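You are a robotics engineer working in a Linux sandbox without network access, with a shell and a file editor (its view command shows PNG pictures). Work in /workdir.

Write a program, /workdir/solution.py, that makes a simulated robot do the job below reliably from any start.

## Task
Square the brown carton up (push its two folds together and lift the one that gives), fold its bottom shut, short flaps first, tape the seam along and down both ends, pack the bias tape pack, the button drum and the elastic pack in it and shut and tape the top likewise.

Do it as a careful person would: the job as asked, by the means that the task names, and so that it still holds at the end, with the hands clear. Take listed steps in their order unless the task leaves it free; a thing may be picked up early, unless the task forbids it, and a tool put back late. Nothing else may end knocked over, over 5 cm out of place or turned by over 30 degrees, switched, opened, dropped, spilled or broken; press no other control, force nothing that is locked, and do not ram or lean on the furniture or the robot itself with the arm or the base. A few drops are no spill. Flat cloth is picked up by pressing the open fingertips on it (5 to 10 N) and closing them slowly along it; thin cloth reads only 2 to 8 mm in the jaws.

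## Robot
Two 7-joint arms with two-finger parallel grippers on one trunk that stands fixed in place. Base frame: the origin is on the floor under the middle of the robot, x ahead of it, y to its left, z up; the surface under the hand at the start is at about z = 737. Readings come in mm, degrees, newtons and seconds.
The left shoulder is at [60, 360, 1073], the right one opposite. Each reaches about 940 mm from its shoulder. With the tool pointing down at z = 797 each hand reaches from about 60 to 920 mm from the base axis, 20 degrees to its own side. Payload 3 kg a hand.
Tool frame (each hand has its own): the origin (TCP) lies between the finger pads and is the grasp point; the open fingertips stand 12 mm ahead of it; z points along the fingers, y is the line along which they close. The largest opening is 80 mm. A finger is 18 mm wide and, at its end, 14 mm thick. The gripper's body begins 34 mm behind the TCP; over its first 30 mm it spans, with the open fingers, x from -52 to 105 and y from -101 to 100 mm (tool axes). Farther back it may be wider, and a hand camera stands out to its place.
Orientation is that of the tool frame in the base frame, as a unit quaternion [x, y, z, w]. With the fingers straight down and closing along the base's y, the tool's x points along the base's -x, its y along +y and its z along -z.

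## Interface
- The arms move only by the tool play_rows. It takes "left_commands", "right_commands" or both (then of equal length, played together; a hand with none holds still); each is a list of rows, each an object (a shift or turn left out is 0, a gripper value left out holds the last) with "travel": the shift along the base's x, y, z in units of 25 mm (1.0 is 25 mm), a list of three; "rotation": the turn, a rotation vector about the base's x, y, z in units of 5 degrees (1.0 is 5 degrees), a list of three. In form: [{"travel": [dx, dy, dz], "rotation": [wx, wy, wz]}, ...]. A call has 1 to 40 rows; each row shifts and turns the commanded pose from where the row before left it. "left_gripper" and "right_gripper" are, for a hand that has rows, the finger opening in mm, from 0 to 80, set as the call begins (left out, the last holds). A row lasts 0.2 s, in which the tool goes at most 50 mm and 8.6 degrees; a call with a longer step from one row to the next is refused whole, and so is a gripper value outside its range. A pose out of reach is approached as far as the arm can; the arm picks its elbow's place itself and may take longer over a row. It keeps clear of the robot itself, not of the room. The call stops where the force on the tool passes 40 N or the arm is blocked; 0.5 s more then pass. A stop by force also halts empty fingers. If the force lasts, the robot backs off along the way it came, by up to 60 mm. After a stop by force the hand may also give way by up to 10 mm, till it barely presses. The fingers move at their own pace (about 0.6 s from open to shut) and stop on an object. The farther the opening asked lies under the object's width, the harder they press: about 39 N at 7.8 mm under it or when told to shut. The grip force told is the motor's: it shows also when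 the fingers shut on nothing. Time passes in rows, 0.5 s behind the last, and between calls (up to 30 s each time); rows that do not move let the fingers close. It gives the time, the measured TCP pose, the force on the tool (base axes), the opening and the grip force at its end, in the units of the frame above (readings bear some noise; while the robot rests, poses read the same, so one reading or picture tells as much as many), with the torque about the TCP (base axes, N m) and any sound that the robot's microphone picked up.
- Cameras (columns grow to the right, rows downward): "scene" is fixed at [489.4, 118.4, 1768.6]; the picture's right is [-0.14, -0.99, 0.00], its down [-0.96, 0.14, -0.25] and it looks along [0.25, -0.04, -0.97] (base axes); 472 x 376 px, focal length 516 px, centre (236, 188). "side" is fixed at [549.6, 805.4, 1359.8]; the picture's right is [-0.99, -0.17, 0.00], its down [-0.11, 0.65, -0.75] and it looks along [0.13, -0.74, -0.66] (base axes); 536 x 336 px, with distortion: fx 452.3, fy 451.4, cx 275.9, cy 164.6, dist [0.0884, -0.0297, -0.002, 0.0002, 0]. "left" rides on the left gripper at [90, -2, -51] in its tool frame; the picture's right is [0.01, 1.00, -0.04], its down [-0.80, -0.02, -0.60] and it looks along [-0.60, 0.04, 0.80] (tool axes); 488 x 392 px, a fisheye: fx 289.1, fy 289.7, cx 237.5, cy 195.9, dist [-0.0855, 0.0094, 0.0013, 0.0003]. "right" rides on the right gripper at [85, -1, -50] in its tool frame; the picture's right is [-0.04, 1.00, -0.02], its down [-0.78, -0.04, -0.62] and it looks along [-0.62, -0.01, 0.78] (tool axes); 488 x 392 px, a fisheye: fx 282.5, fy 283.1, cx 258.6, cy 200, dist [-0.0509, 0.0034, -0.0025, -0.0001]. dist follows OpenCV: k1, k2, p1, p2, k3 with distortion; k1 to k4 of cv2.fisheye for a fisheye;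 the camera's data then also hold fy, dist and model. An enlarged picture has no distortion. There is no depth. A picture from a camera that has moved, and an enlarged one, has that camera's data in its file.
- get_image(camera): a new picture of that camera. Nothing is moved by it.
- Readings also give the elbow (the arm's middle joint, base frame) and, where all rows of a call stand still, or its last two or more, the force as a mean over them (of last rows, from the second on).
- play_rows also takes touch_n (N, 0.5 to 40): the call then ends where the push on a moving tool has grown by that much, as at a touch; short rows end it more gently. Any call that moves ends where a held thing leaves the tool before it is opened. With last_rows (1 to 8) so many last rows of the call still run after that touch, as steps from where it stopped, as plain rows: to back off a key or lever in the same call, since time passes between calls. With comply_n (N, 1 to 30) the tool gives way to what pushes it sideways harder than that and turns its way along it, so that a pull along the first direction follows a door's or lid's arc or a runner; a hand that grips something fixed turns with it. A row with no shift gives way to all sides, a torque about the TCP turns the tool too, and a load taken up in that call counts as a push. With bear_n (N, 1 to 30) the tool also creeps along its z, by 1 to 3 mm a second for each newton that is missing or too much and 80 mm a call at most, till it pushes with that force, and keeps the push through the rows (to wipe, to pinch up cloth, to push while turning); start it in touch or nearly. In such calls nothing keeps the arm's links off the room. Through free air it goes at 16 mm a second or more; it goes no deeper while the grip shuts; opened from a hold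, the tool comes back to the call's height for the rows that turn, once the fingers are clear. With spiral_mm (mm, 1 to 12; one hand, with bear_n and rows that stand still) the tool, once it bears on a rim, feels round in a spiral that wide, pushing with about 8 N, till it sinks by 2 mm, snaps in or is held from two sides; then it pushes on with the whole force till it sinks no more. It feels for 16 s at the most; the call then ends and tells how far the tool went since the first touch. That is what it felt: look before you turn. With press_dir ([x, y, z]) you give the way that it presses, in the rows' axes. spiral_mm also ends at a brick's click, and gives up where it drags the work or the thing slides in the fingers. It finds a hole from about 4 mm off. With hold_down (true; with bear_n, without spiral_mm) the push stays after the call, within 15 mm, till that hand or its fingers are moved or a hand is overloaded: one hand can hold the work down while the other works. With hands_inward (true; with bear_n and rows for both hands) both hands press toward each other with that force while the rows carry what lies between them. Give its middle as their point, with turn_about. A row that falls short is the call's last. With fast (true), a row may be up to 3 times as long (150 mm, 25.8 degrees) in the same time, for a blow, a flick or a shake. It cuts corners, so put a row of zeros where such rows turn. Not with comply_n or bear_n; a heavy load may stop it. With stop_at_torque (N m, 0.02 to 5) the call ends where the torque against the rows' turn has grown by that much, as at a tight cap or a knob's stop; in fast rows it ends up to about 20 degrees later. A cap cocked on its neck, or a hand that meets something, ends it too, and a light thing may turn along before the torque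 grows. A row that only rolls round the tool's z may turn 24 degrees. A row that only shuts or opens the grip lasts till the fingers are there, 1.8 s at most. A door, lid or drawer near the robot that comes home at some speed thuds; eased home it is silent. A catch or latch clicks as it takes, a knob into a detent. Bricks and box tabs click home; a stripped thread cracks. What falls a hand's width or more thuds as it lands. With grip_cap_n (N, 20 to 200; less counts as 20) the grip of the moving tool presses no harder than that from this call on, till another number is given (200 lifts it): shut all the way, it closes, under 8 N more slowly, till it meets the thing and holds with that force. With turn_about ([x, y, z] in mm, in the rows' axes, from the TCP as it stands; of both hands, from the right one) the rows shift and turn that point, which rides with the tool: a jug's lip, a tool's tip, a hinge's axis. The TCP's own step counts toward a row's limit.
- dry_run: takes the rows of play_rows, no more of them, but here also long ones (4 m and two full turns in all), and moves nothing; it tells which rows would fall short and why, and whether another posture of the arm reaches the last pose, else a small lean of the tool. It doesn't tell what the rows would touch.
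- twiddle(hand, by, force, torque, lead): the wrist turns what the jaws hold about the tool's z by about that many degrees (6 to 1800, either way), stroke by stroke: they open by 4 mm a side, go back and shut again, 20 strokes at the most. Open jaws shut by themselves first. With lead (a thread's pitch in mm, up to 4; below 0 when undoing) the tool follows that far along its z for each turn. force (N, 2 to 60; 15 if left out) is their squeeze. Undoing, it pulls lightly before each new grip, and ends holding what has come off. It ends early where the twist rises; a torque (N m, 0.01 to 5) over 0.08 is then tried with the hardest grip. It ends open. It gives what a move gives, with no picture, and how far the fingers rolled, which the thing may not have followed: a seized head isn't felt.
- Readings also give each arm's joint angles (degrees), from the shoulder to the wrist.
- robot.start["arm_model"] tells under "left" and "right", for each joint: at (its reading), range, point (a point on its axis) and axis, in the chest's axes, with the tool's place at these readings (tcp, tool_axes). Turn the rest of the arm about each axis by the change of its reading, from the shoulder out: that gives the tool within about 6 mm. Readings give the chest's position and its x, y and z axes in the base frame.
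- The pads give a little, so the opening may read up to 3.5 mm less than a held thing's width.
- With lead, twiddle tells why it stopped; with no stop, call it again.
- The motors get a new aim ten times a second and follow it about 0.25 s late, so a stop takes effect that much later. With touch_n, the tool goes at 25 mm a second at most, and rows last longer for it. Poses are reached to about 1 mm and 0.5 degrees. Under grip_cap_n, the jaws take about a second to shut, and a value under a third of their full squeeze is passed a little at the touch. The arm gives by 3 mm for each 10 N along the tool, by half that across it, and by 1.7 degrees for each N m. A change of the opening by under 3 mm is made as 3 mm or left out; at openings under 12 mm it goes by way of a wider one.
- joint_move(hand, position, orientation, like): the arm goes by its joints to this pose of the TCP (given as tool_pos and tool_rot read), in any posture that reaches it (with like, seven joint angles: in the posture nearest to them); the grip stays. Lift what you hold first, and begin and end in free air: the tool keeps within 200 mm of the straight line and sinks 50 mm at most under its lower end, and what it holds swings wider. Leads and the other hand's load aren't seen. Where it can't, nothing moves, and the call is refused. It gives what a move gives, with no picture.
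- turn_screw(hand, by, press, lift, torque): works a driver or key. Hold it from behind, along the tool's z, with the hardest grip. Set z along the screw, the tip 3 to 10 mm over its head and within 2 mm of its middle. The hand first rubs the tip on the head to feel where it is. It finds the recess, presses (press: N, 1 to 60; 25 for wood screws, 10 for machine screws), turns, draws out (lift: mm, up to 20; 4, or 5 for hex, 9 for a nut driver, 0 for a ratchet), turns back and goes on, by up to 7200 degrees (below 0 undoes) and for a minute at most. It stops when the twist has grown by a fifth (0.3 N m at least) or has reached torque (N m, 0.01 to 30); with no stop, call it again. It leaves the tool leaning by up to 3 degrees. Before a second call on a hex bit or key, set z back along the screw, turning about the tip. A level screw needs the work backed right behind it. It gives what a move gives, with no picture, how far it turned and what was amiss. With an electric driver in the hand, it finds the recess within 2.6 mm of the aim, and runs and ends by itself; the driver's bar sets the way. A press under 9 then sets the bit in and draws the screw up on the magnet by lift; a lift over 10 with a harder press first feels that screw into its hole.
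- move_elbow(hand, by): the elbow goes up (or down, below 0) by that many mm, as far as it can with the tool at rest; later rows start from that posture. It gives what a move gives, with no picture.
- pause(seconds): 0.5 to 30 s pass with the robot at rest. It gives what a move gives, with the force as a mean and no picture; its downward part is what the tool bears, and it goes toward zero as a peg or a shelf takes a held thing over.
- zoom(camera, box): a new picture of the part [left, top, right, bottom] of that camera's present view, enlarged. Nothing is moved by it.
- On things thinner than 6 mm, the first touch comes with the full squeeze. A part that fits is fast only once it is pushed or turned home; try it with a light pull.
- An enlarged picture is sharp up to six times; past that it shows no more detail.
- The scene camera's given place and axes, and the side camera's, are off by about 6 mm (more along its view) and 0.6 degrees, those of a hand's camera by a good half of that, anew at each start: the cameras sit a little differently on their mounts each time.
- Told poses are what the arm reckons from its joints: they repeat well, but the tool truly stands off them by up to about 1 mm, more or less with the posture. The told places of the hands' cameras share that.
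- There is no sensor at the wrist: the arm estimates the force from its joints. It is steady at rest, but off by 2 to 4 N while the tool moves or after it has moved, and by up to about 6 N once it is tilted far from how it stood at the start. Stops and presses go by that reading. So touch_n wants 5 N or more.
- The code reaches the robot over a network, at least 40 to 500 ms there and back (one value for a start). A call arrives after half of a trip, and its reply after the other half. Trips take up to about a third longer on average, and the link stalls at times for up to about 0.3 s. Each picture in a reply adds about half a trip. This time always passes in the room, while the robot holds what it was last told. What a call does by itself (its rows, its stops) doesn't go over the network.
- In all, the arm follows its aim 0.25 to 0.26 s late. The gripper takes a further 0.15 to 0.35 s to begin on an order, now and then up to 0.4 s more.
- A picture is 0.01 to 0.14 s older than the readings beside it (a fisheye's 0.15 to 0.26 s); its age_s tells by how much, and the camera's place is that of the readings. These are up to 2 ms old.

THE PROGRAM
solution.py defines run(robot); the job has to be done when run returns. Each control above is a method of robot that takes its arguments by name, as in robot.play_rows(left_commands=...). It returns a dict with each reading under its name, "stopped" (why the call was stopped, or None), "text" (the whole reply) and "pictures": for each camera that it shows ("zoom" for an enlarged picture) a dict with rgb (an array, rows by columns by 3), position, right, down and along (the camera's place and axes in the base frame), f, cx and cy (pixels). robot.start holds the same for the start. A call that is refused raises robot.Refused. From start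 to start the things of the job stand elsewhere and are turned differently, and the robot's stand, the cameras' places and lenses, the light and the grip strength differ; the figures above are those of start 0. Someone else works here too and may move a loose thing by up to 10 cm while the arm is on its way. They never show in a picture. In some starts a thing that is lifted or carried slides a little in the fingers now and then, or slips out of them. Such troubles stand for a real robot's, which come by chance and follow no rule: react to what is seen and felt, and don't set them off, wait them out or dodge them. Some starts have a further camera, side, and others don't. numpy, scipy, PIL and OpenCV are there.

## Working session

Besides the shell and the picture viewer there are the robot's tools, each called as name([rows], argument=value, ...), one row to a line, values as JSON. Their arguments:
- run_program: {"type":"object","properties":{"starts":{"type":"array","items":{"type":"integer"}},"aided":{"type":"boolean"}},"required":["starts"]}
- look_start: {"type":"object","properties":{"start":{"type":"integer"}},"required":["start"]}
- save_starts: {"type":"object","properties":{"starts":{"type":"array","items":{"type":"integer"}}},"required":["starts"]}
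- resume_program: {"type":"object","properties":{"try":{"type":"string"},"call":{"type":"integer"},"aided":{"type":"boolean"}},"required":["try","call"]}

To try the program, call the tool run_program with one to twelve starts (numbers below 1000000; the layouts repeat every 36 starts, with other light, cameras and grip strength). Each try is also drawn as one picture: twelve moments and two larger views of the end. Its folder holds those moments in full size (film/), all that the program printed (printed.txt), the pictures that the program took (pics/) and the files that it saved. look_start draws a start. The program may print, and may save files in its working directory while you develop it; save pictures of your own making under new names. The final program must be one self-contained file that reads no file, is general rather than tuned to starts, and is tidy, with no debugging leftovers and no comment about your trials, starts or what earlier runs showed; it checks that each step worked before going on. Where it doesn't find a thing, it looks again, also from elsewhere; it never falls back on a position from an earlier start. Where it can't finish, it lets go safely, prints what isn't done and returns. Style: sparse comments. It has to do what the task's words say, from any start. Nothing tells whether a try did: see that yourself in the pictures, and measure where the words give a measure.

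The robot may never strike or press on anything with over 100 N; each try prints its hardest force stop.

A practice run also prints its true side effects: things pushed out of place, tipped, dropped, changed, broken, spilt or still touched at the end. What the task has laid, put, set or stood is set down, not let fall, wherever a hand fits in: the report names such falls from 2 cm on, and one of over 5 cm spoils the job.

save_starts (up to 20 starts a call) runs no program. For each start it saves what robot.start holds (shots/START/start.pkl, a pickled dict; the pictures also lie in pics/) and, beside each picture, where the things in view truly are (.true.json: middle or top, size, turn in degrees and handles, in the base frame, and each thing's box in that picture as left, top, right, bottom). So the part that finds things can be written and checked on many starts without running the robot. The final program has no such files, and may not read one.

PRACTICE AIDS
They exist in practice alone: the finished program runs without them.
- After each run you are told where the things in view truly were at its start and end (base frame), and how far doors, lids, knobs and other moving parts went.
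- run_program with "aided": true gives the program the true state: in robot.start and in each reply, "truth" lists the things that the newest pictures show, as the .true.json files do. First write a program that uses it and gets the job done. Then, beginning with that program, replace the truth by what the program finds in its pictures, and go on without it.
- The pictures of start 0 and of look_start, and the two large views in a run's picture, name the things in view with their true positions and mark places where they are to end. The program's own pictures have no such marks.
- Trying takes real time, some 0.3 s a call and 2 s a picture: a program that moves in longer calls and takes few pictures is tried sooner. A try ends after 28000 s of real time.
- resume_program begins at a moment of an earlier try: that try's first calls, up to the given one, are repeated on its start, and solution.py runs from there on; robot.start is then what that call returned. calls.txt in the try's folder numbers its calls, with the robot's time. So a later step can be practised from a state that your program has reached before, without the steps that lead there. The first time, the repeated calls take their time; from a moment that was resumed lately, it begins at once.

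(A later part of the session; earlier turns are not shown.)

```bash
cd /workdir && ls && wc -l src/* && cat sl.sh dv.sh ed.py && cat src/10_math.py src/40_rig.py
```

```text
__pycache__
build.py
cmp.py
dev.py
dv.sh
e1.py
ed.py
exp
final_v1.py
gaps.py
k2.py
k3.py
k4.py
k5.py
k6.py
k7.py
k8.py
k9.py
kin.py
last.sh
lf.sh
lg.sh
lib.py
m.png
m2.png
mk.sh
mock.py
mont.py
mv.sh
pic.sh
pics
rect.py
rt.sh
runs
shots
sl.sh
sm.sh
solution.py
src
src_v1
start0
t1.py
vt
walls.pkl
  106 src/10_math.py
   90 src/20_view.py
  172 src/30_find.py
   90 src/35_carton.py
  154 src/40_rig.py
  272 src/50_job.py
  163 src/55_fold.py
  161 src/58_gun.py
  135 src/60_tape.py
  152 src/65_pack.py
   11 src/90_run.py
 1506 total
X='done [0-9] \|done 1[0-4]\|BOX [12]\|END\|>> .*held thing\|: row 1$\|REFUSED\|stopped: the held thing\|ACT grip_gun' W=${W:-230} ./lg.sh $1 | sed -E 's/; the comm.*//; s/stopped in row/row/; s/## runs.//; s/out of reach, approached as far as the arm can/OOR/; s/ \(1 is at the shoulder\)//; s/^\[([0-9]+) [0-9]+s\]/\1/; s/ W[0-9?]+ B.* t[0-9]+//; s/ < <lambda>.*//; s/the force on the tool passed its limit at/F/; s/Packing the //' | cut -c1-130
TRACE=none ./build.py dev 99 exp/fglog.py exp/ends.py exp/boxerr.py $@
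def sub(f,a,b):
    f='/workdir/src/'+f+'.py' if '.' not in f else f
    s=open(f).read(); assert s.count(a)==1,(f,a,s.count(a)); open(f,'w').write(s.replace(a,b))
def fn(f,name,new):
    """replace a whole def (method or function)"""
    import re
    f='/workdir/src/'+f+'.py'; s=open(f).read()
    m=re.search(r'^( *)def '+name+r'\(.*\n(?:(?:\1 +.*)?\n)*',s+'\n',re.M); assert m,name
    old=m.group(0); tail=old[len(old.rstrip('\n')):]
    open(f,'w').write(((s+'\n')[:m.start()]+(new.strip('\n')+tail if new else '')+(s+'\n')[m.end():]).rstrip('\n')+'\n')
"""Erect a flat carton, tape its bottom, pack three things in it and tape its top."""
import itertools

import cv2
import numpy as np
from scipy import ndimage, optimize
from scipy.spatial.transform import Rotation

HANDS = ('left', 'right')
X, Y, Z = np.eye(3)


class Failed(Exception):
    """A step did not work."""


class Slipped(Failed):
    """What a hand held has left it."""


def vec(*a):
    return np.array(a, float)


def norm(v):
    return float(np.linalg.norm(v))


def unit(v):
    v = np.asarray(v, float)
    return v / (np.linalg.norm(v, axis=-1, keepdims=True) + 1e-12)


def cos(deg):
    return np.cos(np.radians(deg))


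def sin(deg):
    return np.sin(np.radians(deg))


def wrap(deg, period=360):
    return (deg + period / 2) % period - period / 2


def rot(axis, deg):
    x, y, z = unit(axis)
    k = np.array([[0, -z, y], [z, 0, -x], [-y, x, 0]])
    return np.eye(3) + sin(deg) * k + (1 - cos(deg)) * k @ k


def rotvec(m):
    return np.degrees(Rotation.from_matrix(m).as_rotvec())


def aim(z, x):
    """Tool orientation with the fingers along z and the camera's side toward x."""
    z = unit(z)
    x = unit(x - z * (x @ z))
    return np.column_stack([x, np.cross(z, x), z])


def down(yaw):
    return rot(Z, yaw) @ aim(-Z, -X)


def ramp(a, lo, hi):
    return np.clip((a - lo) / (hi - lo), 0, 1)


def block(xs, ys, zs):
    return np.array(list(itertools.product(xs, ys, zs)), float)


def patch(u0, u1, v0, v1):
    return block(np.linspace(u0, u1, int((u1 - u0) / 25) + 2), np.linspace(v0, v1, int((v1 - v0) / 25) + 2), [0])


def disc(x, y, radius, zs, n=20):
    return np.array([(x + radius * cos(a), y + radius * sin(a), z) for a in np.arange(n) * 360 / n for z in zs])


class Frame:
    """A place and a turn about the vertical; u and v are its level axes."""

    def __init__(self, x, y, yaw, z):
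        self.origin, self.yaw, self.axes = vec(x, y, z), float(yaw), rot(Z, yaw)
        self.u, self.v = self.axes[:, 0], self.axes[:, 1]
        self.state = vec(x, y, yaw, z)

    def __call__(self, u, v, w):
        return self.place(vec(u, v, w))

    def at(self, z):
        return Frame(*self.state[:3], z)

    def ahead(self, way):
        return Frame(*self(way, 0, 0)[:2], *self.state[2:])

    def place(self, points):
        return points @ self.axes.T + self.origin

    def local(self, points):
        return (points - self.origin) @ self.axes


class Arm:
    """The kinematics of one arm."""

    def __init__(self, model, chest):
        self.at, self.axes, self.points = vec(*model['at']), unit(model['axis']), np.array(model['point']) + chest
        self.tcp, self.turn = vec(*model['tcp']) + chest, np.array(model['tool_axes']).T
        self.low, self.high = np.array(model['range']).T
        self.shoulder = self.points[0]

    def forward(self, joints):
        turn, shift, axes, points = np.eye(3), np.zeros(3), [], []
        for axis, point, angle in zip(self.axes, self.points, joints - self.at):
            axes.append(turn @ axis)
            points.append(turn @ point + shift)
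            turn = turn @ rot(axis, angle)
            shift = points[-1] - turn @ point
        return turn @ self.tcp + shift, turn @ self.turn, np.array(axes), np.array(points)

    def posture(self, pose, roll=-45):
        """Joint angles with the elbow up that give a pose, and their least distance from the joints' ends."""
        joints = vec(10, 20, 0, 110, 0, 60, roll)
        for _ in range(60):
            pos, turn, axes, points = self.forward(joints)
            error = np.r_[(pose[0] - pos) / 300, np.radians(rotvec(pose[1] @ turn.T))]
            jacobian = np.vstack([np.cross(axes, pos - points).T / 300, axes.T])
            inverse = jacobian.T @ np.linalg.inv(jacobian @ jacobian.T + 1e-4 * np.eye(6))
            upright = -0.5 * np.radians(joints[2]) * np.eye(7)[2]
            step = np.degrees(inverse @ (error - jacobian @ upright) + upright)
            joints = joints + step * min(1, 15 / (abs(step).max() + 1e-9))
            joints[:6] = np.clip(joints, self.low, self.high)[:6]
            if abs(step).max() < 0.1:
                break
        middle = (self.low[6] + self.high[6]) / 2
        joints[6] = middle + wrap(joints[6] - middle)
        margin = min(*(joints - self.low), *(self.high - joints), joints[3] - 30)
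        return joints, margin if norm(error) < 0.01 else -300 * norm(error)


class Rig:
    """Both arms and the cameras. A pose is a pair of a position and an orientation matrix."""

    def __init__(self, robot):
        self.robot, self.now, self.heard, self.settled = robot, robot.start, '', True
        self.arms = {h: Arm(robot.start['arm_model'][h], vec(*robot.start['chest position'])) for h in HANDS}
        self.aims = {h: self.pose(h) for h in HANDS}
        self.tones, self.shifts = {}, {}

    def pose(self, hand):
        return vec(*self.now[hand + '_tool_pos']), Rotation.from_quat(self.now[hand + '_tool_rot']).as_matrix()

    def force(self, hand):
        return vec(*self.now[hand + '_wrist_force'])

    def width(self, hand):
        return self.now[hand + '_grip_width']

    def reachable(self, hand, pose):
        """A pose in free air, moved as far as it would stretch or cramp the arm."""
        arm = self.arms[hand]
        out = (pose[0] - arm.shoulder) * (1, 1, 0)
        ease = unit(out) * np.sign(450 - norm(out))
        return next((p for p in (shifted(pose, ease * d) for d in range(0, 300, 10)) if 38 < arm.posture(p)[0][3] < 167), pose)

    def go(self, left=(), right=(), step=45, turn=8, still=0, opening=None, **options):
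        """Lead the hands through their poses in step; tells whether a touch that was asked for ended it."""
        paths = {h: path for h, path in zip(HANDS, (left, right)) if path}
        rows = {h: [] for h in paths}
        for i in range(max(map(len, paths.values()))):
            goals = {h: path[min(i, len(path) - 1)] for h, path in paths.items()}
            moves = {h: (p - self.aims[h][0], rotvec(r @ self.aims[h][1].T)) for h, (p, r) in goals.items()}
            n = int(max(max(norm(a) / step, norm(b) / turn) for a, b in moves.values())) + 1
            for h, (a, b) in moves.items():
                rows[h] += [{'travel': (a / n / 25).tolist(), 'rotation': (b / n / 5).tolist()}] * n
            self.aims.update(goals)
        rows = {h: r + [{'travel': [0, 0, 0]}] * still for h, r in rows.items()}
        grips = {} if opening is None else {h + '_gripper': float(w) for h, w in zip(paths, np.clip(opening, (0, 0), 80))}
        for i in range(0, max(map(len, rows.values())), 40):
            self.now = self.robot.play_rows(**{h + '_commands': r[i:i + 40] for h, r in rows.items()}, **grips, **options)
            self.heard += ' '.join(line for line in self.now['text'].split('\n') if 'heard' in line)
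            self.settled, grips = still > 1, {}
            if self.now['stopped']:
                return self.after_stop({h: [self.aims[h]] for h in HANDS if h not in paths}, 'touch_n' in options)
            if 'out of reach' in self.now['text']:
                short = max(norm(self.pose(h)[0] - self.aims[h][0]) for h in paths)
                self.aims.update({h: self.pose(h) for h in paths})
                if short > 10:
                    raise Failed('a pose is out of reach')
                break
        return False

    def after_stop(self, idle, feeling):
        """A stop slackens both arms; a hand that only held something down takes up its pressure again."""
        why, slipped = self.now['stopped'], 'left the tool' in self.now['text']
        self.aims = {h: self.pose(h) for h in HANDS}
        if any(norm(path[0][0] - self.aims[h][0]) > 2 for h, path in idle.items()):
            self.go(**idle, step=3)
        if slipped or not feeling:
            raise (Slipped if slipped else Failed)(why)
        return True

    def move(self, hand, *poses, **options):
        return self.go(**{hand: poses}, **options)

    def both(self, *pairs, **options):
        return self.go(*zip(*pairs), **options)

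    def nudge(self, hand, shift, **options):
        return self.move(hand, shifted(self.aims[hand], shift), **options)

    def grip(self, hand, opening, **options):
        self.move(hand, self.aims[hand], opening=opening, still=5, **options)
        return self.width(hand)

    def swing(self, hand, pose):
        """Go through free air by the joints, which also unwinds the wrist and raises the elbow."""
        arm = self.arms[hand]
        joints, _ = arm.posture(pose)
        for _ in range(3):
            try:
                self.now = self.robot.joint_move(hand=hand, position=pose[0].tolist(), like=joints.tolist(),
                                                 orientation=Rotation.from_matrix(pose[1]).as_quat().tolist())
            except self.robot.Refused:
                continue
            self.aims[hand], self.settled = self.pose(hand), False
            return self.after_stop({}, False) if self.now['stopped'] else None
        way = np.linspace(self.now[hand + '_joint angles'], joints, 9)[1:-1]
        places = np.linspace(self.aims[hand][0], pose[0], 9)[1:-1]
        return self.move(hand, *((place, arm.forward(q)[1]) for place, q in zip(places, way)), pose)

    def raise_elbow(self, hand):
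        if abs(self.now[hand + '_joint angles'][2]) > 22:
            self.now, self.settled = self.robot.move_elbow(hand=hand, by=150), False

    def look(self, camera):
        if not self.settled:
            self.now, self.settled = self.robot.pause(seconds=0.5), True
        view = View(self.robot.get_image(camera=camera)['pictures'][camera], self.tones.get(camera))
        self.tones[camera] = view.tone
        if camera in self.shifts:
            view.eye += self.pose(camera)[1] @ self.shifts[camera] if camera in HANDS else self.shifts[camera]
        return view


def shifted(pose, shift):
    return pose[0] + shift, pose[1]


def touching(point, normal, turn, opening=0, side=None):
    """The pose in which the fingertips, or only the one toward side, meet a plane at this point."""
    spans = (-opening / 2 - 13.5, opening / 2 + 13.5) if side is None else np.sign(turn[:, 1] @ side) * (opening / 2 + vec(0, 13.5))
    tips = block((-9, 9), spans, [12]) @ turn.T
    gaps = tips @ normal - (tips @ normal).min()
    lead = np.average(tips - np.outer(gaps, normal), 0, np.exp(-gaps))
    return point - lead, turn
```

```bash
cd /workdir && cat src/50_job.py src/55_fold.py
```

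```text
TIP = 12.4
RIM_UPSIDE_DOWN, RIM_UPRIGHT = 173, 99.5
BODY = np.vstack([block((-22, 22), np.linspace(-103, 103, 7), (-34, -112)), block((-57, 65, 110), (-40, 0, 40), (-46, -100)),
                  disc(0, 0, 52, (-150, -210), 8)])
PACK_LEAN = 8
PLACES = {'bias tape pack': (-27, 8), 'button drum': (39, 14), 'elastic pack': (-24, 38)}


class Job:
    """The carton's frame has u along its seam, to the right or away, and its origin level with the upper flaps' creases."""

    def __init__(self, robot):
        self.rig = Rig(robot)
        self.table, self.flat, self.opened, self.box, self.skew = 737.0, None, 0, None, 0
        self.gun, self.gun_home, self.hold, self.laid, self.rolled = None, None, None, set(), set()
        self.taken_at, self.goods, self.tumbled, self.blocked = None, {}, set(), []
        self.bench, self.lay_at, self.fold_at, self.tape_at, self.turn_at = None, None, None, None, None

    def steps(self):
        return [
            ('find the carton and the tape gun', self.survey),
            ('slide the carton into reach', self.slide),
            ('square the carton up', self.square),
            ('stand it upside down', self.stand_up),
            ('fold the short bottom flaps', lambda: self.fold_short_flaps(0)),
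            ('fold the long bottom flaps', lambda: self.fold_long_flaps(False)),
            ('tape the bottom', self.tape),
            ('turn the carton over', self.turn_over),
            ('open it wide', self.open_wide),
            *((f'pack the {name}', lambda name=name: self.pack(name)) for name in GOODS),
            ('fold the short top flaps', lambda: self.fold_short_flaps(-66)),
            ('fold the long top flaps', lambda: self.fold_long_flaps(True)),
            ('tape the top', self.tape),
        ]

    def insist(self, what, work, recover):
        """Repeat a piece of work until it is done; a slip counts for less than a fault."""
        faults = 0
        while faults < 16:
            try:
                if faults:
                    recover()
                return work()
            except Failed as trouble:
                print(f'{what} stopped:', trouble)
                faults += 1 if isinstance(trouble, Slipped) else 3
        raise Failed(f'{what.lower()} fails again and again')

    def lift_hands(self, height=300, hands=HANDS):
        rig = self.rig
        rig.go(**{h: [rig.reachable(h, self.raised(rig.aims[h], height))] for h in hands}, step=25)

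    def within_reach(self, hand, point, reach=750):
        out = (point - self.rig.arms[hand].shoulder) * (1, 1, 0)
        return point - unit(out) * max(norm(out) - reach, 0)

    def travel(self, pair):
        """Bring both hands to these poses, by the joints where they have far to turn."""
        rig = self.rig
        if all(norm(rotvec(pose[1] @ rig.aims[h][1].T)) < 95 and abs(rig.now[h + '_joint angles'][2]) < 35 for h, pose in zip(HANDS, pair)):
            rig.both(pair)
        else:
            for hand, pose in zip(HANDS, pair):
                rig.swing(hand, pose)

    def veer(self, hand, pose, **options):
        """Take a hand, pointing down, to a pose the way round that its wrist allows."""
        (a, start), (b, end), middle = self.rig.aims[hand], pose, {'left': -50, 'right': 70}[hand]
        first, last = (middle + wrap(np.degrees(np.arctan2(-r[1, 0], -r[0, 0])) - middle) for r in (start, end))
        halfway = [((a + b) / 2, rot(Z, (last - first) / 2) @ start)] if abs(last - first) > 120 else []
        self.rig.move(hand, *(self.rig.reachable(hand, p) for p in (*halfway, pose)), **options)

    def in_carton(self, points):
        return np.maximum((124, 92) - abs(self.box.local(points))[..., :2], 0).min(-1)

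    def intrusion(self, pose):
        """How far a hand that is low over the table would reach into the standing carton."""
        return self.in_carton(pose[0] + BODY @ pose[1].T).max()

    def watch(self, middle, half, height, yaw=0):
        """Look at a place from its left and from its right."""
        at = Frame(*middle[:2], yaw, self.table)
        self.travel([(self.within_reach(h, at(0, s * half, height)), down(yaw - s * 90)) for h, s in zip(HANDS, (1, -1))])
        return [self.rig.look(h) for h in HANDS]

    def overview(self, n=0):
        x, left, right, yaw = ((430, 520, -320, 25), (480, 630, -220, 40), (500, 410, -330, 10))[n]
        self.rig.swing('right', (vec(x + 40, right, 1120), down(yaw)))
        self.rig.swing('left', (vec(x, left, 1120), down(-yaw)))
        return [self.rig.look(camera) for camera in ('left', 'right', 'scene')]

    def survey(self):
        rig = self.rig
        shots = {h: [(View(rig.now['pictures'][h]), *rig.pose(h), rig.width(h))] for h in HANDS}
        for hand, view in zip(HANDS, self.overview()):
            rig.shifts[hand] = camera_shift(shots[hand] + [(view, *rig.pose(hand), rig.width(hand))])
        self.map_bench()

    def map_bench(self):
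        for n in range(3):
            views = self.overview(n)
            self.flat = find_flat(views, self.table)
            self.gun = find_gun(views[0], self.table) or find_gun(views[2], self.table)
            if self.flat and self.gun:
                break
        else:
            raise Failed('the tape gun is not in sight' if self.flat else 'the carton is not in sight')
        close = fit_flat(self.watch(self.flat.origin, 170, 190), self.flat, True, (30, 20, 10, 5))
        by_scene = close and fit_flat(views[2:], self.flat.at(close.origin[2]))
        if by_scene and norm(close.origin - by_scene.origin) < 45:
            self.flat, self.table = close, close.origin[2]
            views[2].eye += close.origin - by_scene.origin
            self.rig.shifts['scene'] = views[2].eye - views[2].pic['position']
        self.bench = bench = Bench(views, self.flat, self.gun)
        self.tape_at = bench.spot(np.vstack([patch(-260, 130, -100, 100), patch(130, 240, 20, 120), patch(-20, 60, 100, 220)]),
                                  Frame(550, 100, 15, self.table), range(540, 561, 10), range(20, 161, 10), [15], 130)
        lane = self.tape_at.origin[1]
        self.turn_at = bench.spot(np.vstack([patch(-130, 130, -100, 160), patch(-70, 70, -200, 200)]), Frame(530, lane, 10, self.table),
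                                  range(500, 561, 10), np.arange(-60, 41, 10) + lane, [10], 130)
        self.fold_at = bench.spot(np.vstack([patch(-135, 135, -90, 135), patch(-235, 235, 20, 70), patch(-255, -125, 145, 195)]),
                                  Frame(470, lane, -90, self.table), range(400, 521, 10), np.arange(-60, 41, 10) + lane, [-90], 100)
        self.lay_at = bench.spot(np.vstack([patch(-215, 215, -130, 130), patch(-345, 345, -30, 30), patch(-280, -215, -105, 105)]),
                                 Frame(490, 60, -90, self.table), range(380, 541, 15), range(-60, 181, 15), (-96, -90, -84), 100)

    def see_flat(self):
        for _ in range(4):
            if self.opened < 10:
                found = fit_flat(self.watch(self.flat.origin, 170, 170), self.flat)
            else:
                found, self.opened = fit_tube(self.watch(self.flat(-60, 0, 0), 230, 280), self.flat)
            if found is None:
                self.map_bench()
                continue
            moved, self.flat = norm(found.origin - self.flat.origin), found
            if moved < 30:
                return
        raise Failed('the flat carton is not in sight')

    def feel(self, hand, depth):
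        """Lower a hand until its fingertips touch; gives the height of what they touch."""
        if not self.rig.nudge(hand, -depth * Z, step=2, touch_n=7):
            raise Failed('the fingers met nothing')
        return self.rig.pose(hand)[0][2] - TIP

    def slide(self, within=20):
        for _ in range(7):
            self.see_flat()
            if self.opened > 40 or norm((self.flat.origin - self.lay_at.origin)[:2]) + abs(wrap(self.flat.yaw - self.lay_at.yaw)) * 2 < within:
                return
            route = self.bench.route(self.flat, self.lay_at)
            whole = abs(route[-1].yaw - self.flat.yaw)
            share = whole / np.ceil(whole / 62 + 1e-6)
            self.drag([self.flat] + [f for f in route if abs(f.yaw - self.flat.yaw) < share + 1])
        raise Failed('the carton does not slide')

    def drag(self, frames):
        """Slide the flat carton through these frames under a fingertip of each hand."""
        rig = self.rig
        spots = block(range(-160, 161, 20), range(-105, 106, 35), [0])
        tracks = np.array([f.place(spots) for f in frames])
        strain = [np.maximum(abs(np.linalg.norm((tracks - rig.arms[h].shoulder)[..., :2], axis=2) - 525).max(0) - 230, 0)
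                  + np.maximum(25 - self.bench.inset(tracks).min(0), 0) for h in HANDS]
        apart = (tracks[:, :, None, 1] - tracks[:, None, :, 1]).min(0)
        cost = (20 * (strain[0][:, None] + strain[1] + np.maximum(225 - apart, 0))
                + np.linalg.norm(spots[:, None] + spots, axis=2) + np.linalg.norm(spots[:, None] - spots, axis=2) / 2)
        pair = spots[list(np.unravel_index(cost.argmin(), cost.shape))]
        middle = (frames[0].yaw + frames[-1].yaw) / 2

        def poses(frame, heights):
            return [(vec(*frame.place(p)[:2], z), down(frame.yaw - middle - s * 90)) for p, z, s in zip(pair, heights, (1, -1))]

        rig.both(poses(frames[0], [self.table + 110] * 2), poses(frames[0], [self.table + 38] * 2), opening=0, step=25, still=1)
        tops = vec(*(self.feel(h, 36) for h in HANDS))
        self.table = tops.mean() - 10.5
        rig.both(poses(frames[0], tops + TIP - 3.5), step=2)
        self.flat = frames[-1].at(self.table)
        try:
            rig.both(*(poses(f, tops + TIP - 3.5) for f in frames[1:]), step=18, turn=5)
        except Failed as trouble:
            print('Sliding stopped:', trouble)
        self.lift_hands(110)

    def square(self):
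        for _ in range(4):
            try:
                self.open_tube()
            except Failed as trouble:
                print('Squaring stopped:', trouble)
                self.rig.nudge('right', self.flat.u * 70 + Z * 10, step=10)
            self.lift_hands(260)
            self.opened = 75
            self.slide(within=35)
            if self.opened > 60:
                return
        raise Failed('the carton does not stay open')

    def open_tube(self):
        """Push the folds together, lift the one that gives, then bend the creases past square so that they stay."""
        rig, flat = self.rig, self.flat

        def stop(u, w, lean=0):
            return self.flat(-u, 0, w), rot(flat.v, -lean) @ down(flat.yaw)

        def lever(u, w):
            return self.flat(u, 0, w), down(flat.yaw + 180)

        def arc(angle, out=0):
            return lever(44 + 150 * cos(angle) + out, 10 + 150 * sin(angle))

        def hook(angle, press=-1, out=0):
            lean = np.interp(angle, (84, 104), (12, 2))
            tip = self.flat(150 * cos(angle) - 49 + out, 0, 8 + 150 * sin(angle) - press)
            return touching(tip, Z, aim(-flat.u * sin(lean) - Z * cos(lean), -flat.v), 80, -flat.u)

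        shut = self.opened < 12
        rig.both(*((stop(207, w), lever(207, w if shut else 170)) for w in (170, 30)), opening=40, step=25, still=1)
        level = self.feel('left', 28)
        if abs(level - self.table) > 5.5:
            raise Failed('a finger came down on the carton')
        self.table, self.flat = level, flat.at(level)
        if shut:
            rig.both((stop(207, 13.5), lever(207, 14)), step=5)
            rig.both((stop(197, 13.5), lever(197, 14)), (stop(186, 13.5), lever(186, 17.5)), step=3)
            if (rig.force('right') - rig.force('left')) @ flat.u < 18:
                raise Failed('the folds are not between the fingers')
            rig.move('right', *(lever(184 - w * w / 300, 17.5 + w) for w in (4, 12, 20, 30, 40)), step=3)
            rig.move('left', stop(193, 13.5))
            rig.move('right', *map(arc, (20, 30, 45)), step=8)
            if (rig.force('right') - rig.force('left')) @ flat.u > 44:
                rig.move('right', arc(30), arc(20), lever(192, 20), step=8)
                raise Failed('the fold does not give')
            rig.move('left', stop(194, 15.5, 3), stop(200, 17, 25), turn=2.5)
            rig.move('right', *map(arc, (60, 75, 60, 45, 35, 25)), arc(25, 30), lever(215, 125), step=10)
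        else:
            rig.move('left', stop(215, 30, 25), stop(215, 17, 25), stop(200, 17, 25), step=8)
        low = 19 if shut else self.opened - 5
        rig.move('right', hook(low, -50, 16), opening=80)
        rig.move('right', hook(low, 0, 16), *map(hook, np.linspace(low, 55, 4)), step=8)
        rig.move('left', stop(199, 21, 30))
        rig.move('right', hook(70, 1), hook(84, 10), step=8)
        rig.move('left', stop(214, 31, 30), stop(219, 90, 30), stop(310, 230, 30), step=25)
        rig.move('right', hook(94, 10), *(hook(angle, 8) for angle in (104, 118, 133, 118, 104, 86)), hook(74, -8), hook(68, -50), step=9)

    def see_box(self, guess, lane):
        """Find the standing carton near a guess."""
        for half, height, spread in ((235, 300, 24), (300, 380, 120)):
            found, skew = fit_box(self.watch(guess.origin, half, height, lane), guess, self.table, spread)
            if found:
                self.box, self.skew = found, skew
                return
        raise Failed('the carton is not where it was set')

    def stand_up(self):
        rig, flat = self.rig, self.flat
        middle, goal = flat(-75 + 116 * cos(self.opened) / sin(self.opened), 0, 120), self.fold_at.at(self.table)

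        def clamp(point, gap, roll, u):
            return [(point + s * u * (124 + gap), aim(-s * u, rot(-u, roll - 12) @ Z)) for s in (-1, 1)]

        self.travel(clamp(middle + Z * 160, 70, 0, flat.u))
        rig.both(clamp(middle + Z * 70, 30, 0, flat.u), clamp(middle, 20, 0, flat.u), opening=40, step=25)
        self.squeeze(clamp(middle, -3, 0, flat.u))
        rig.both(clamp(middle + Z * 90, -3, 0, flat.u), *(clamp(goal(0, 44, w), -3, 90, goal.u) for w in (210, 140)), step=15)
        rig.both(clamp(goal(0, 44, 126), -3, 90, goal.u), step=3)
        rig.both(clamp(goal(0, 44, 127), 25, 90, goal.u), step=8)
        rig.both(clamp(goal(0, 44, 200), 30, 70, goal.u), clamp(goal(0, 44, 320), 100, 0, goal.u))
        self.see_box(goal.at(self.table + RIM_UPSIDE_DOWN), 0)

    def squeeze(self, pair):
        self.rig.both(pair, step=4)
        if (self.rig.force('left') - self.rig.force('right')) @ unit(pair[0][0] - pair[1][0]) < 10:
            raise Failed('the carton is not between the hands')
    def flap(self, side, along, angle, radius, off=0):
        """A point off the outer face of a flap that is turned inward by this angle, and that face's normal."""
        box = self.box
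        out = {'left': -box.u, 'right': box.u, 'near': -box.v, 'far': box.v}[side]
        crease = box(0, along, 0) + 112 * out if side in HANDS else box(along, 0, 4) + 77 * out
        normal = out * cos(angle) + Z * sin(angle)
        return crease + (Z * cos(angle) - out * sin(angle)) * radius + normal * (2 + off), normal

    def raised(self, pose, height=300):
        return vec(*pose[0][:2], max(pose[0][2], self.table + height)), pose[1]

    def pinch(self, hand):
        if not 1.5 < self.rig.grip(hand, 0, grip_cap_n=200) < 7:
            self.rig.grip(hand, 40)
            raise Failed('the fingers missed the flap')

    def fold_short_flaps(self, far_angle):
        """Fold each short flap against the other hand, and tip the far long flap over them so that they stay down."""
        rig, box = self.rig, self.box
        level, steep = aim(box.u * cos(12) - Z * sin(12), Z), aim(-Z, -box.v)

        def left(angle, radius, off=0):
            return self.flap('left', -38, angle, radius, off)[0] - level @ vec(-9, 0, 12), level

        def right(angle, radius, off=0):
            return self.flap('right', -38, angle, radius, off)[0] + box.u * 33.5 + Z * TIP, steep

        def end(angle, along=-93, off=0):
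            point, normal = self.flap('far', along, angle, 58, off - 2)
            return point, rot(normal, 10) @ aim(box.u, np.cross(box.u, normal))

        def far(angle, off=0):
            return touching(*self.flap('far', 70, angle, 44 / sin(angle), off), steep, 80)

        self.travel([self.raised(left(0, 0, 90), 320), self.raised(right(0, 0, 90), 320)])
        rig.both((left(0, 0, 40), right(0, 62, 40)), (left(0, 0, 10), right(0, 62, 12)), opening=(0, 40), step=25)
        rig.both(*((left(0, 0, 3), right(*p)) for p in ((0, 62), (15, 60), (30, 58), (45, 58), (60, 60), (75, 62), (90, 62, -5))), step=8)
        rig.move('left', left(0, 10, 14), left(0, 62, 14), step=20)
        rig.move('left', *(left(*p) for p in ((0, 62), (15, 59), (30, 56), (45, 50), (60, 42), (75, 36), (90, 33, -10))), step=8)
        rig.move('right', (box(80, -38, 19), steep), (box(35, -38, 20), steep), step=8)
        rig.grip('right', 80)
        rig.move('right', (box(0, -38, 22), steep), (box(0, -38, 12.5), steep), step=8)
        if rig.force('right')[2] > 20:
            raise Failed('the short flaps do not go down')
        rig.move('left', (box(-100, -38, 30), level), (box(-170, -38, 45), level), step=15)
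        rig.move('left', end(far_angle, -140), opening=64)
        rig.move('left', end(far_angle), step=12)
        self.pinch('left')
        rig.move('left', *map(end, np.linspace(far_angle, 60, 10)[1:]), turn=6)
        rig.move('right', (box(0, -38, 72), steep), (box(70, 42, 72), steep), far(60, 2), step=18)
        rig.move('left', end(60, off=7), opening=22, still=3)
        rig.move('left', end(60, -160, 7), step=15)
        rig.move('right', far(75), far(90), far(90, -6), step=6, still=2)
        rig.move('left', self.raised(end(0, -260)))
        if far_angle:
            self.press_far_flap(-92)
        rig.move('right', (box(70, 36, 60), steep), (box(95, 36, 104), steep), step=20)
        self.take_near_flap()

    def on_far_flap(self, along, radius, off):
        box = self.box
        return touching(*self.flap('far', along, 90, radius, off), aim(box.u * 0.14 - box.v * sin(35) - Z * cos(35), -box.u))

    def press_far_flap(self, along):
        rig, on, start = self.rig, self.on_far_flap, max(along - 35, -92)
        rig.swing('left', self.raised(on(along - 78, 0, 0)))
        rig.move('left', on(start - 18, 20, 95), on(start, 28, 78), opening=0)
        rig.move('left', on(along, 45, -6), step=4)

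    def take_near_flap(self):
        turn = aim(-Z, self.box.u)
        self.rig.move('right', (self.box(78, -77, 106), turn), opening=44)
        self.rig.move('right', (self.box(78, -77, 66), turn), step=10)
        self.pinch('right')

    def tow(self, goal, hands=('right',)):
        """Slide the carton to another place by the flap that the right hand holds."""
        start, end = self.box.state, goal.at(self.box.origin[2]).state
        end[2] = start[2] + wrap(end[2] - start[2])
        frames = [Frame(*s) for s in np.linspace(start, end, 9)[1:]]
        held = {h: (self.box.local(self.rig.aims[h][0]), self.box.axes.T @ self.rig.aims[h][1]) for h in hands}
        self.rig.go(**{h: [(f.place(pos), f.axes @ turn) for f in frames] for h, (pos, turn) in held.items()}, turn=6.5)
        if self.rig.width('right') < 1.5:
            raise Slipped('the flap slipped from the fingers')
        self.box = frames[-1]

    def fold_long_flaps(self, far_held):
        """Turn the carton lengthwise and shut it; the right hand stays on the seam."""
        self.tow(self.tape_at, HANDS if far_held else ['right'])
        rig, box = self.rig, self.box
        aslant = unit(box.u - box.v)

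        def near(angle, off=0):
            turn = aim(-aslant * sin(30) - Z * cos(30), aslant)
            return touching(*self.flap('near', 17, angle, 58 - angle / 9, off), turn, 80, -box.v)

        if far_held:
            rig.move('left', self.on_far_flap(-92, 45, 3), self.on_far_flap(-40, 45, 3), self.on_far_flap(-42, 45, -7), step=6)
        else:
            self.press_far_flap(-42)
        rig.grip('right', 80)
        rig.move('right', near(0, 15))
        rig.move('right', *map(near, range(0, 81, 20)), near(90, -9), step=8)
        if rig.pose('right')[0][2] > near(90, 6)[0][2]:
            raise Failed('the long flaps do not lie flat')
        rig.nudge('left', 40 * (box.v + Z), step=15)

    def shove(self, goal):
        """Push the shut carton away along its seam, as far as a goal."""
        rig, box = self.rig, self.box
        way = box.local(goal.origin)[0]
        if way < 20:
            return

        def behind(u, w):
            return box(u - 123, 0, w), down(box.yaw)

        rig.go([(self.within_reach('left', box(way, 300, 130)), rig.aims['left'][1])], [behind(-22, 110), behind(-22, 45)], opening=80)
        rig.move('right', behind(-22, -14), behind(way, -14), behind(way - 12, -14), step=9)
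        rig.move('right', behind(way - 12, 110))
        self.box = box.ahead(way)

    def turn_over(self):
        """Tip the carton over twice between both hands, end over end."""
        self.shove(self.turn_at)
        self.see_box(self.box, self.box.yaw)
        rig, start, foot = self.rig, self.box.at(self.table), self.turn_at.at(self.table)

        def clamp(u, w, roll, gap=-6, pitch=0, at=foot):
            turns = [rot(at.u, s * pitch) @ aim(-s * at.v, rot(at.v, roll) @ Z) for s in (1, -1)]
            return [touching(at(u, s * (79 + gap), w), s * at.v, turn, 50) for s, turn in zip((1, -1), turns)]

        self.travel(clamp(0, 300, -35, 90, at=start))
        rig.both(clamp(-45, 210, -35, 25, at=start), clamp(-45, 135, -35, 18, at=start), opening=50, step=30)
        self.squeeze(clamp(-45, 135, -35, at=start))
        rig.both(clamp(-45, 222, -35, at=start), clamp(25, 222, 55), clamp(25, 172, 55), step=18)
        rig.both(clamp(25, 158, 55), step=3)
        rig.both(clamp(25, 159, 55, 20), step=8)
        rig.both(clamp(-20, 159, -17, 20), clamp(-20, 159, -90, 20))
        self.squeeze(clamp(-20, 159, -90))
        rig.both(clamp(-20, 198, -90), clamp(45, 198, 0), clamp(45, 150, 0), clamp(45, 104, 0, pitch=14), step=18)
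        rig.both(clamp(45, 87, 0, pitch=14), step=3)
        rig.both(clamp(45, 89, 0, 15, 14), step=8)
        rig.both(clamp(45, 200, 0, 30, 14), clamp(0, 300, 0, 90, 14))
        self.see_box(foot.at(self.table + RIM_UPRIGHT), foot.yaw)

    def open_wide(self):
        """Bend the far flap outward to let the hand's camera by, and turn the carton crosswise for packing."""
        rig, box = self.rig, self.box

        def inside(angle, off=0, radius=58):
            point, normal = self.flap('far', -25, -angle, radius, -4 - off)
            return touching(point, -normal, aim(-box.v * sin(10) - Z * cos(10), box.v))

        rig.move('right', self.raised((box(78, -77, 0), aim(-Z, box.u)), 260))
        self.take_near_flap()
        rig.move('left', inside(0, 10, 150), inside(0, 10, 95), opening=60)
        rig.move('left', inside(0, 10), *map(inside, (20, 45, 70, 90, 110, 130, 110, 90, 70)), inside(60, 10, 100), step=9)
        rig.move('left', self.raised((self.fold_at(-235, 0, 0), down(-90))))
        self.tow(self.fold_at)
        rig.grip('right', 40)
        self.lift_hands()
        self.see_box(self.box, 0)
```

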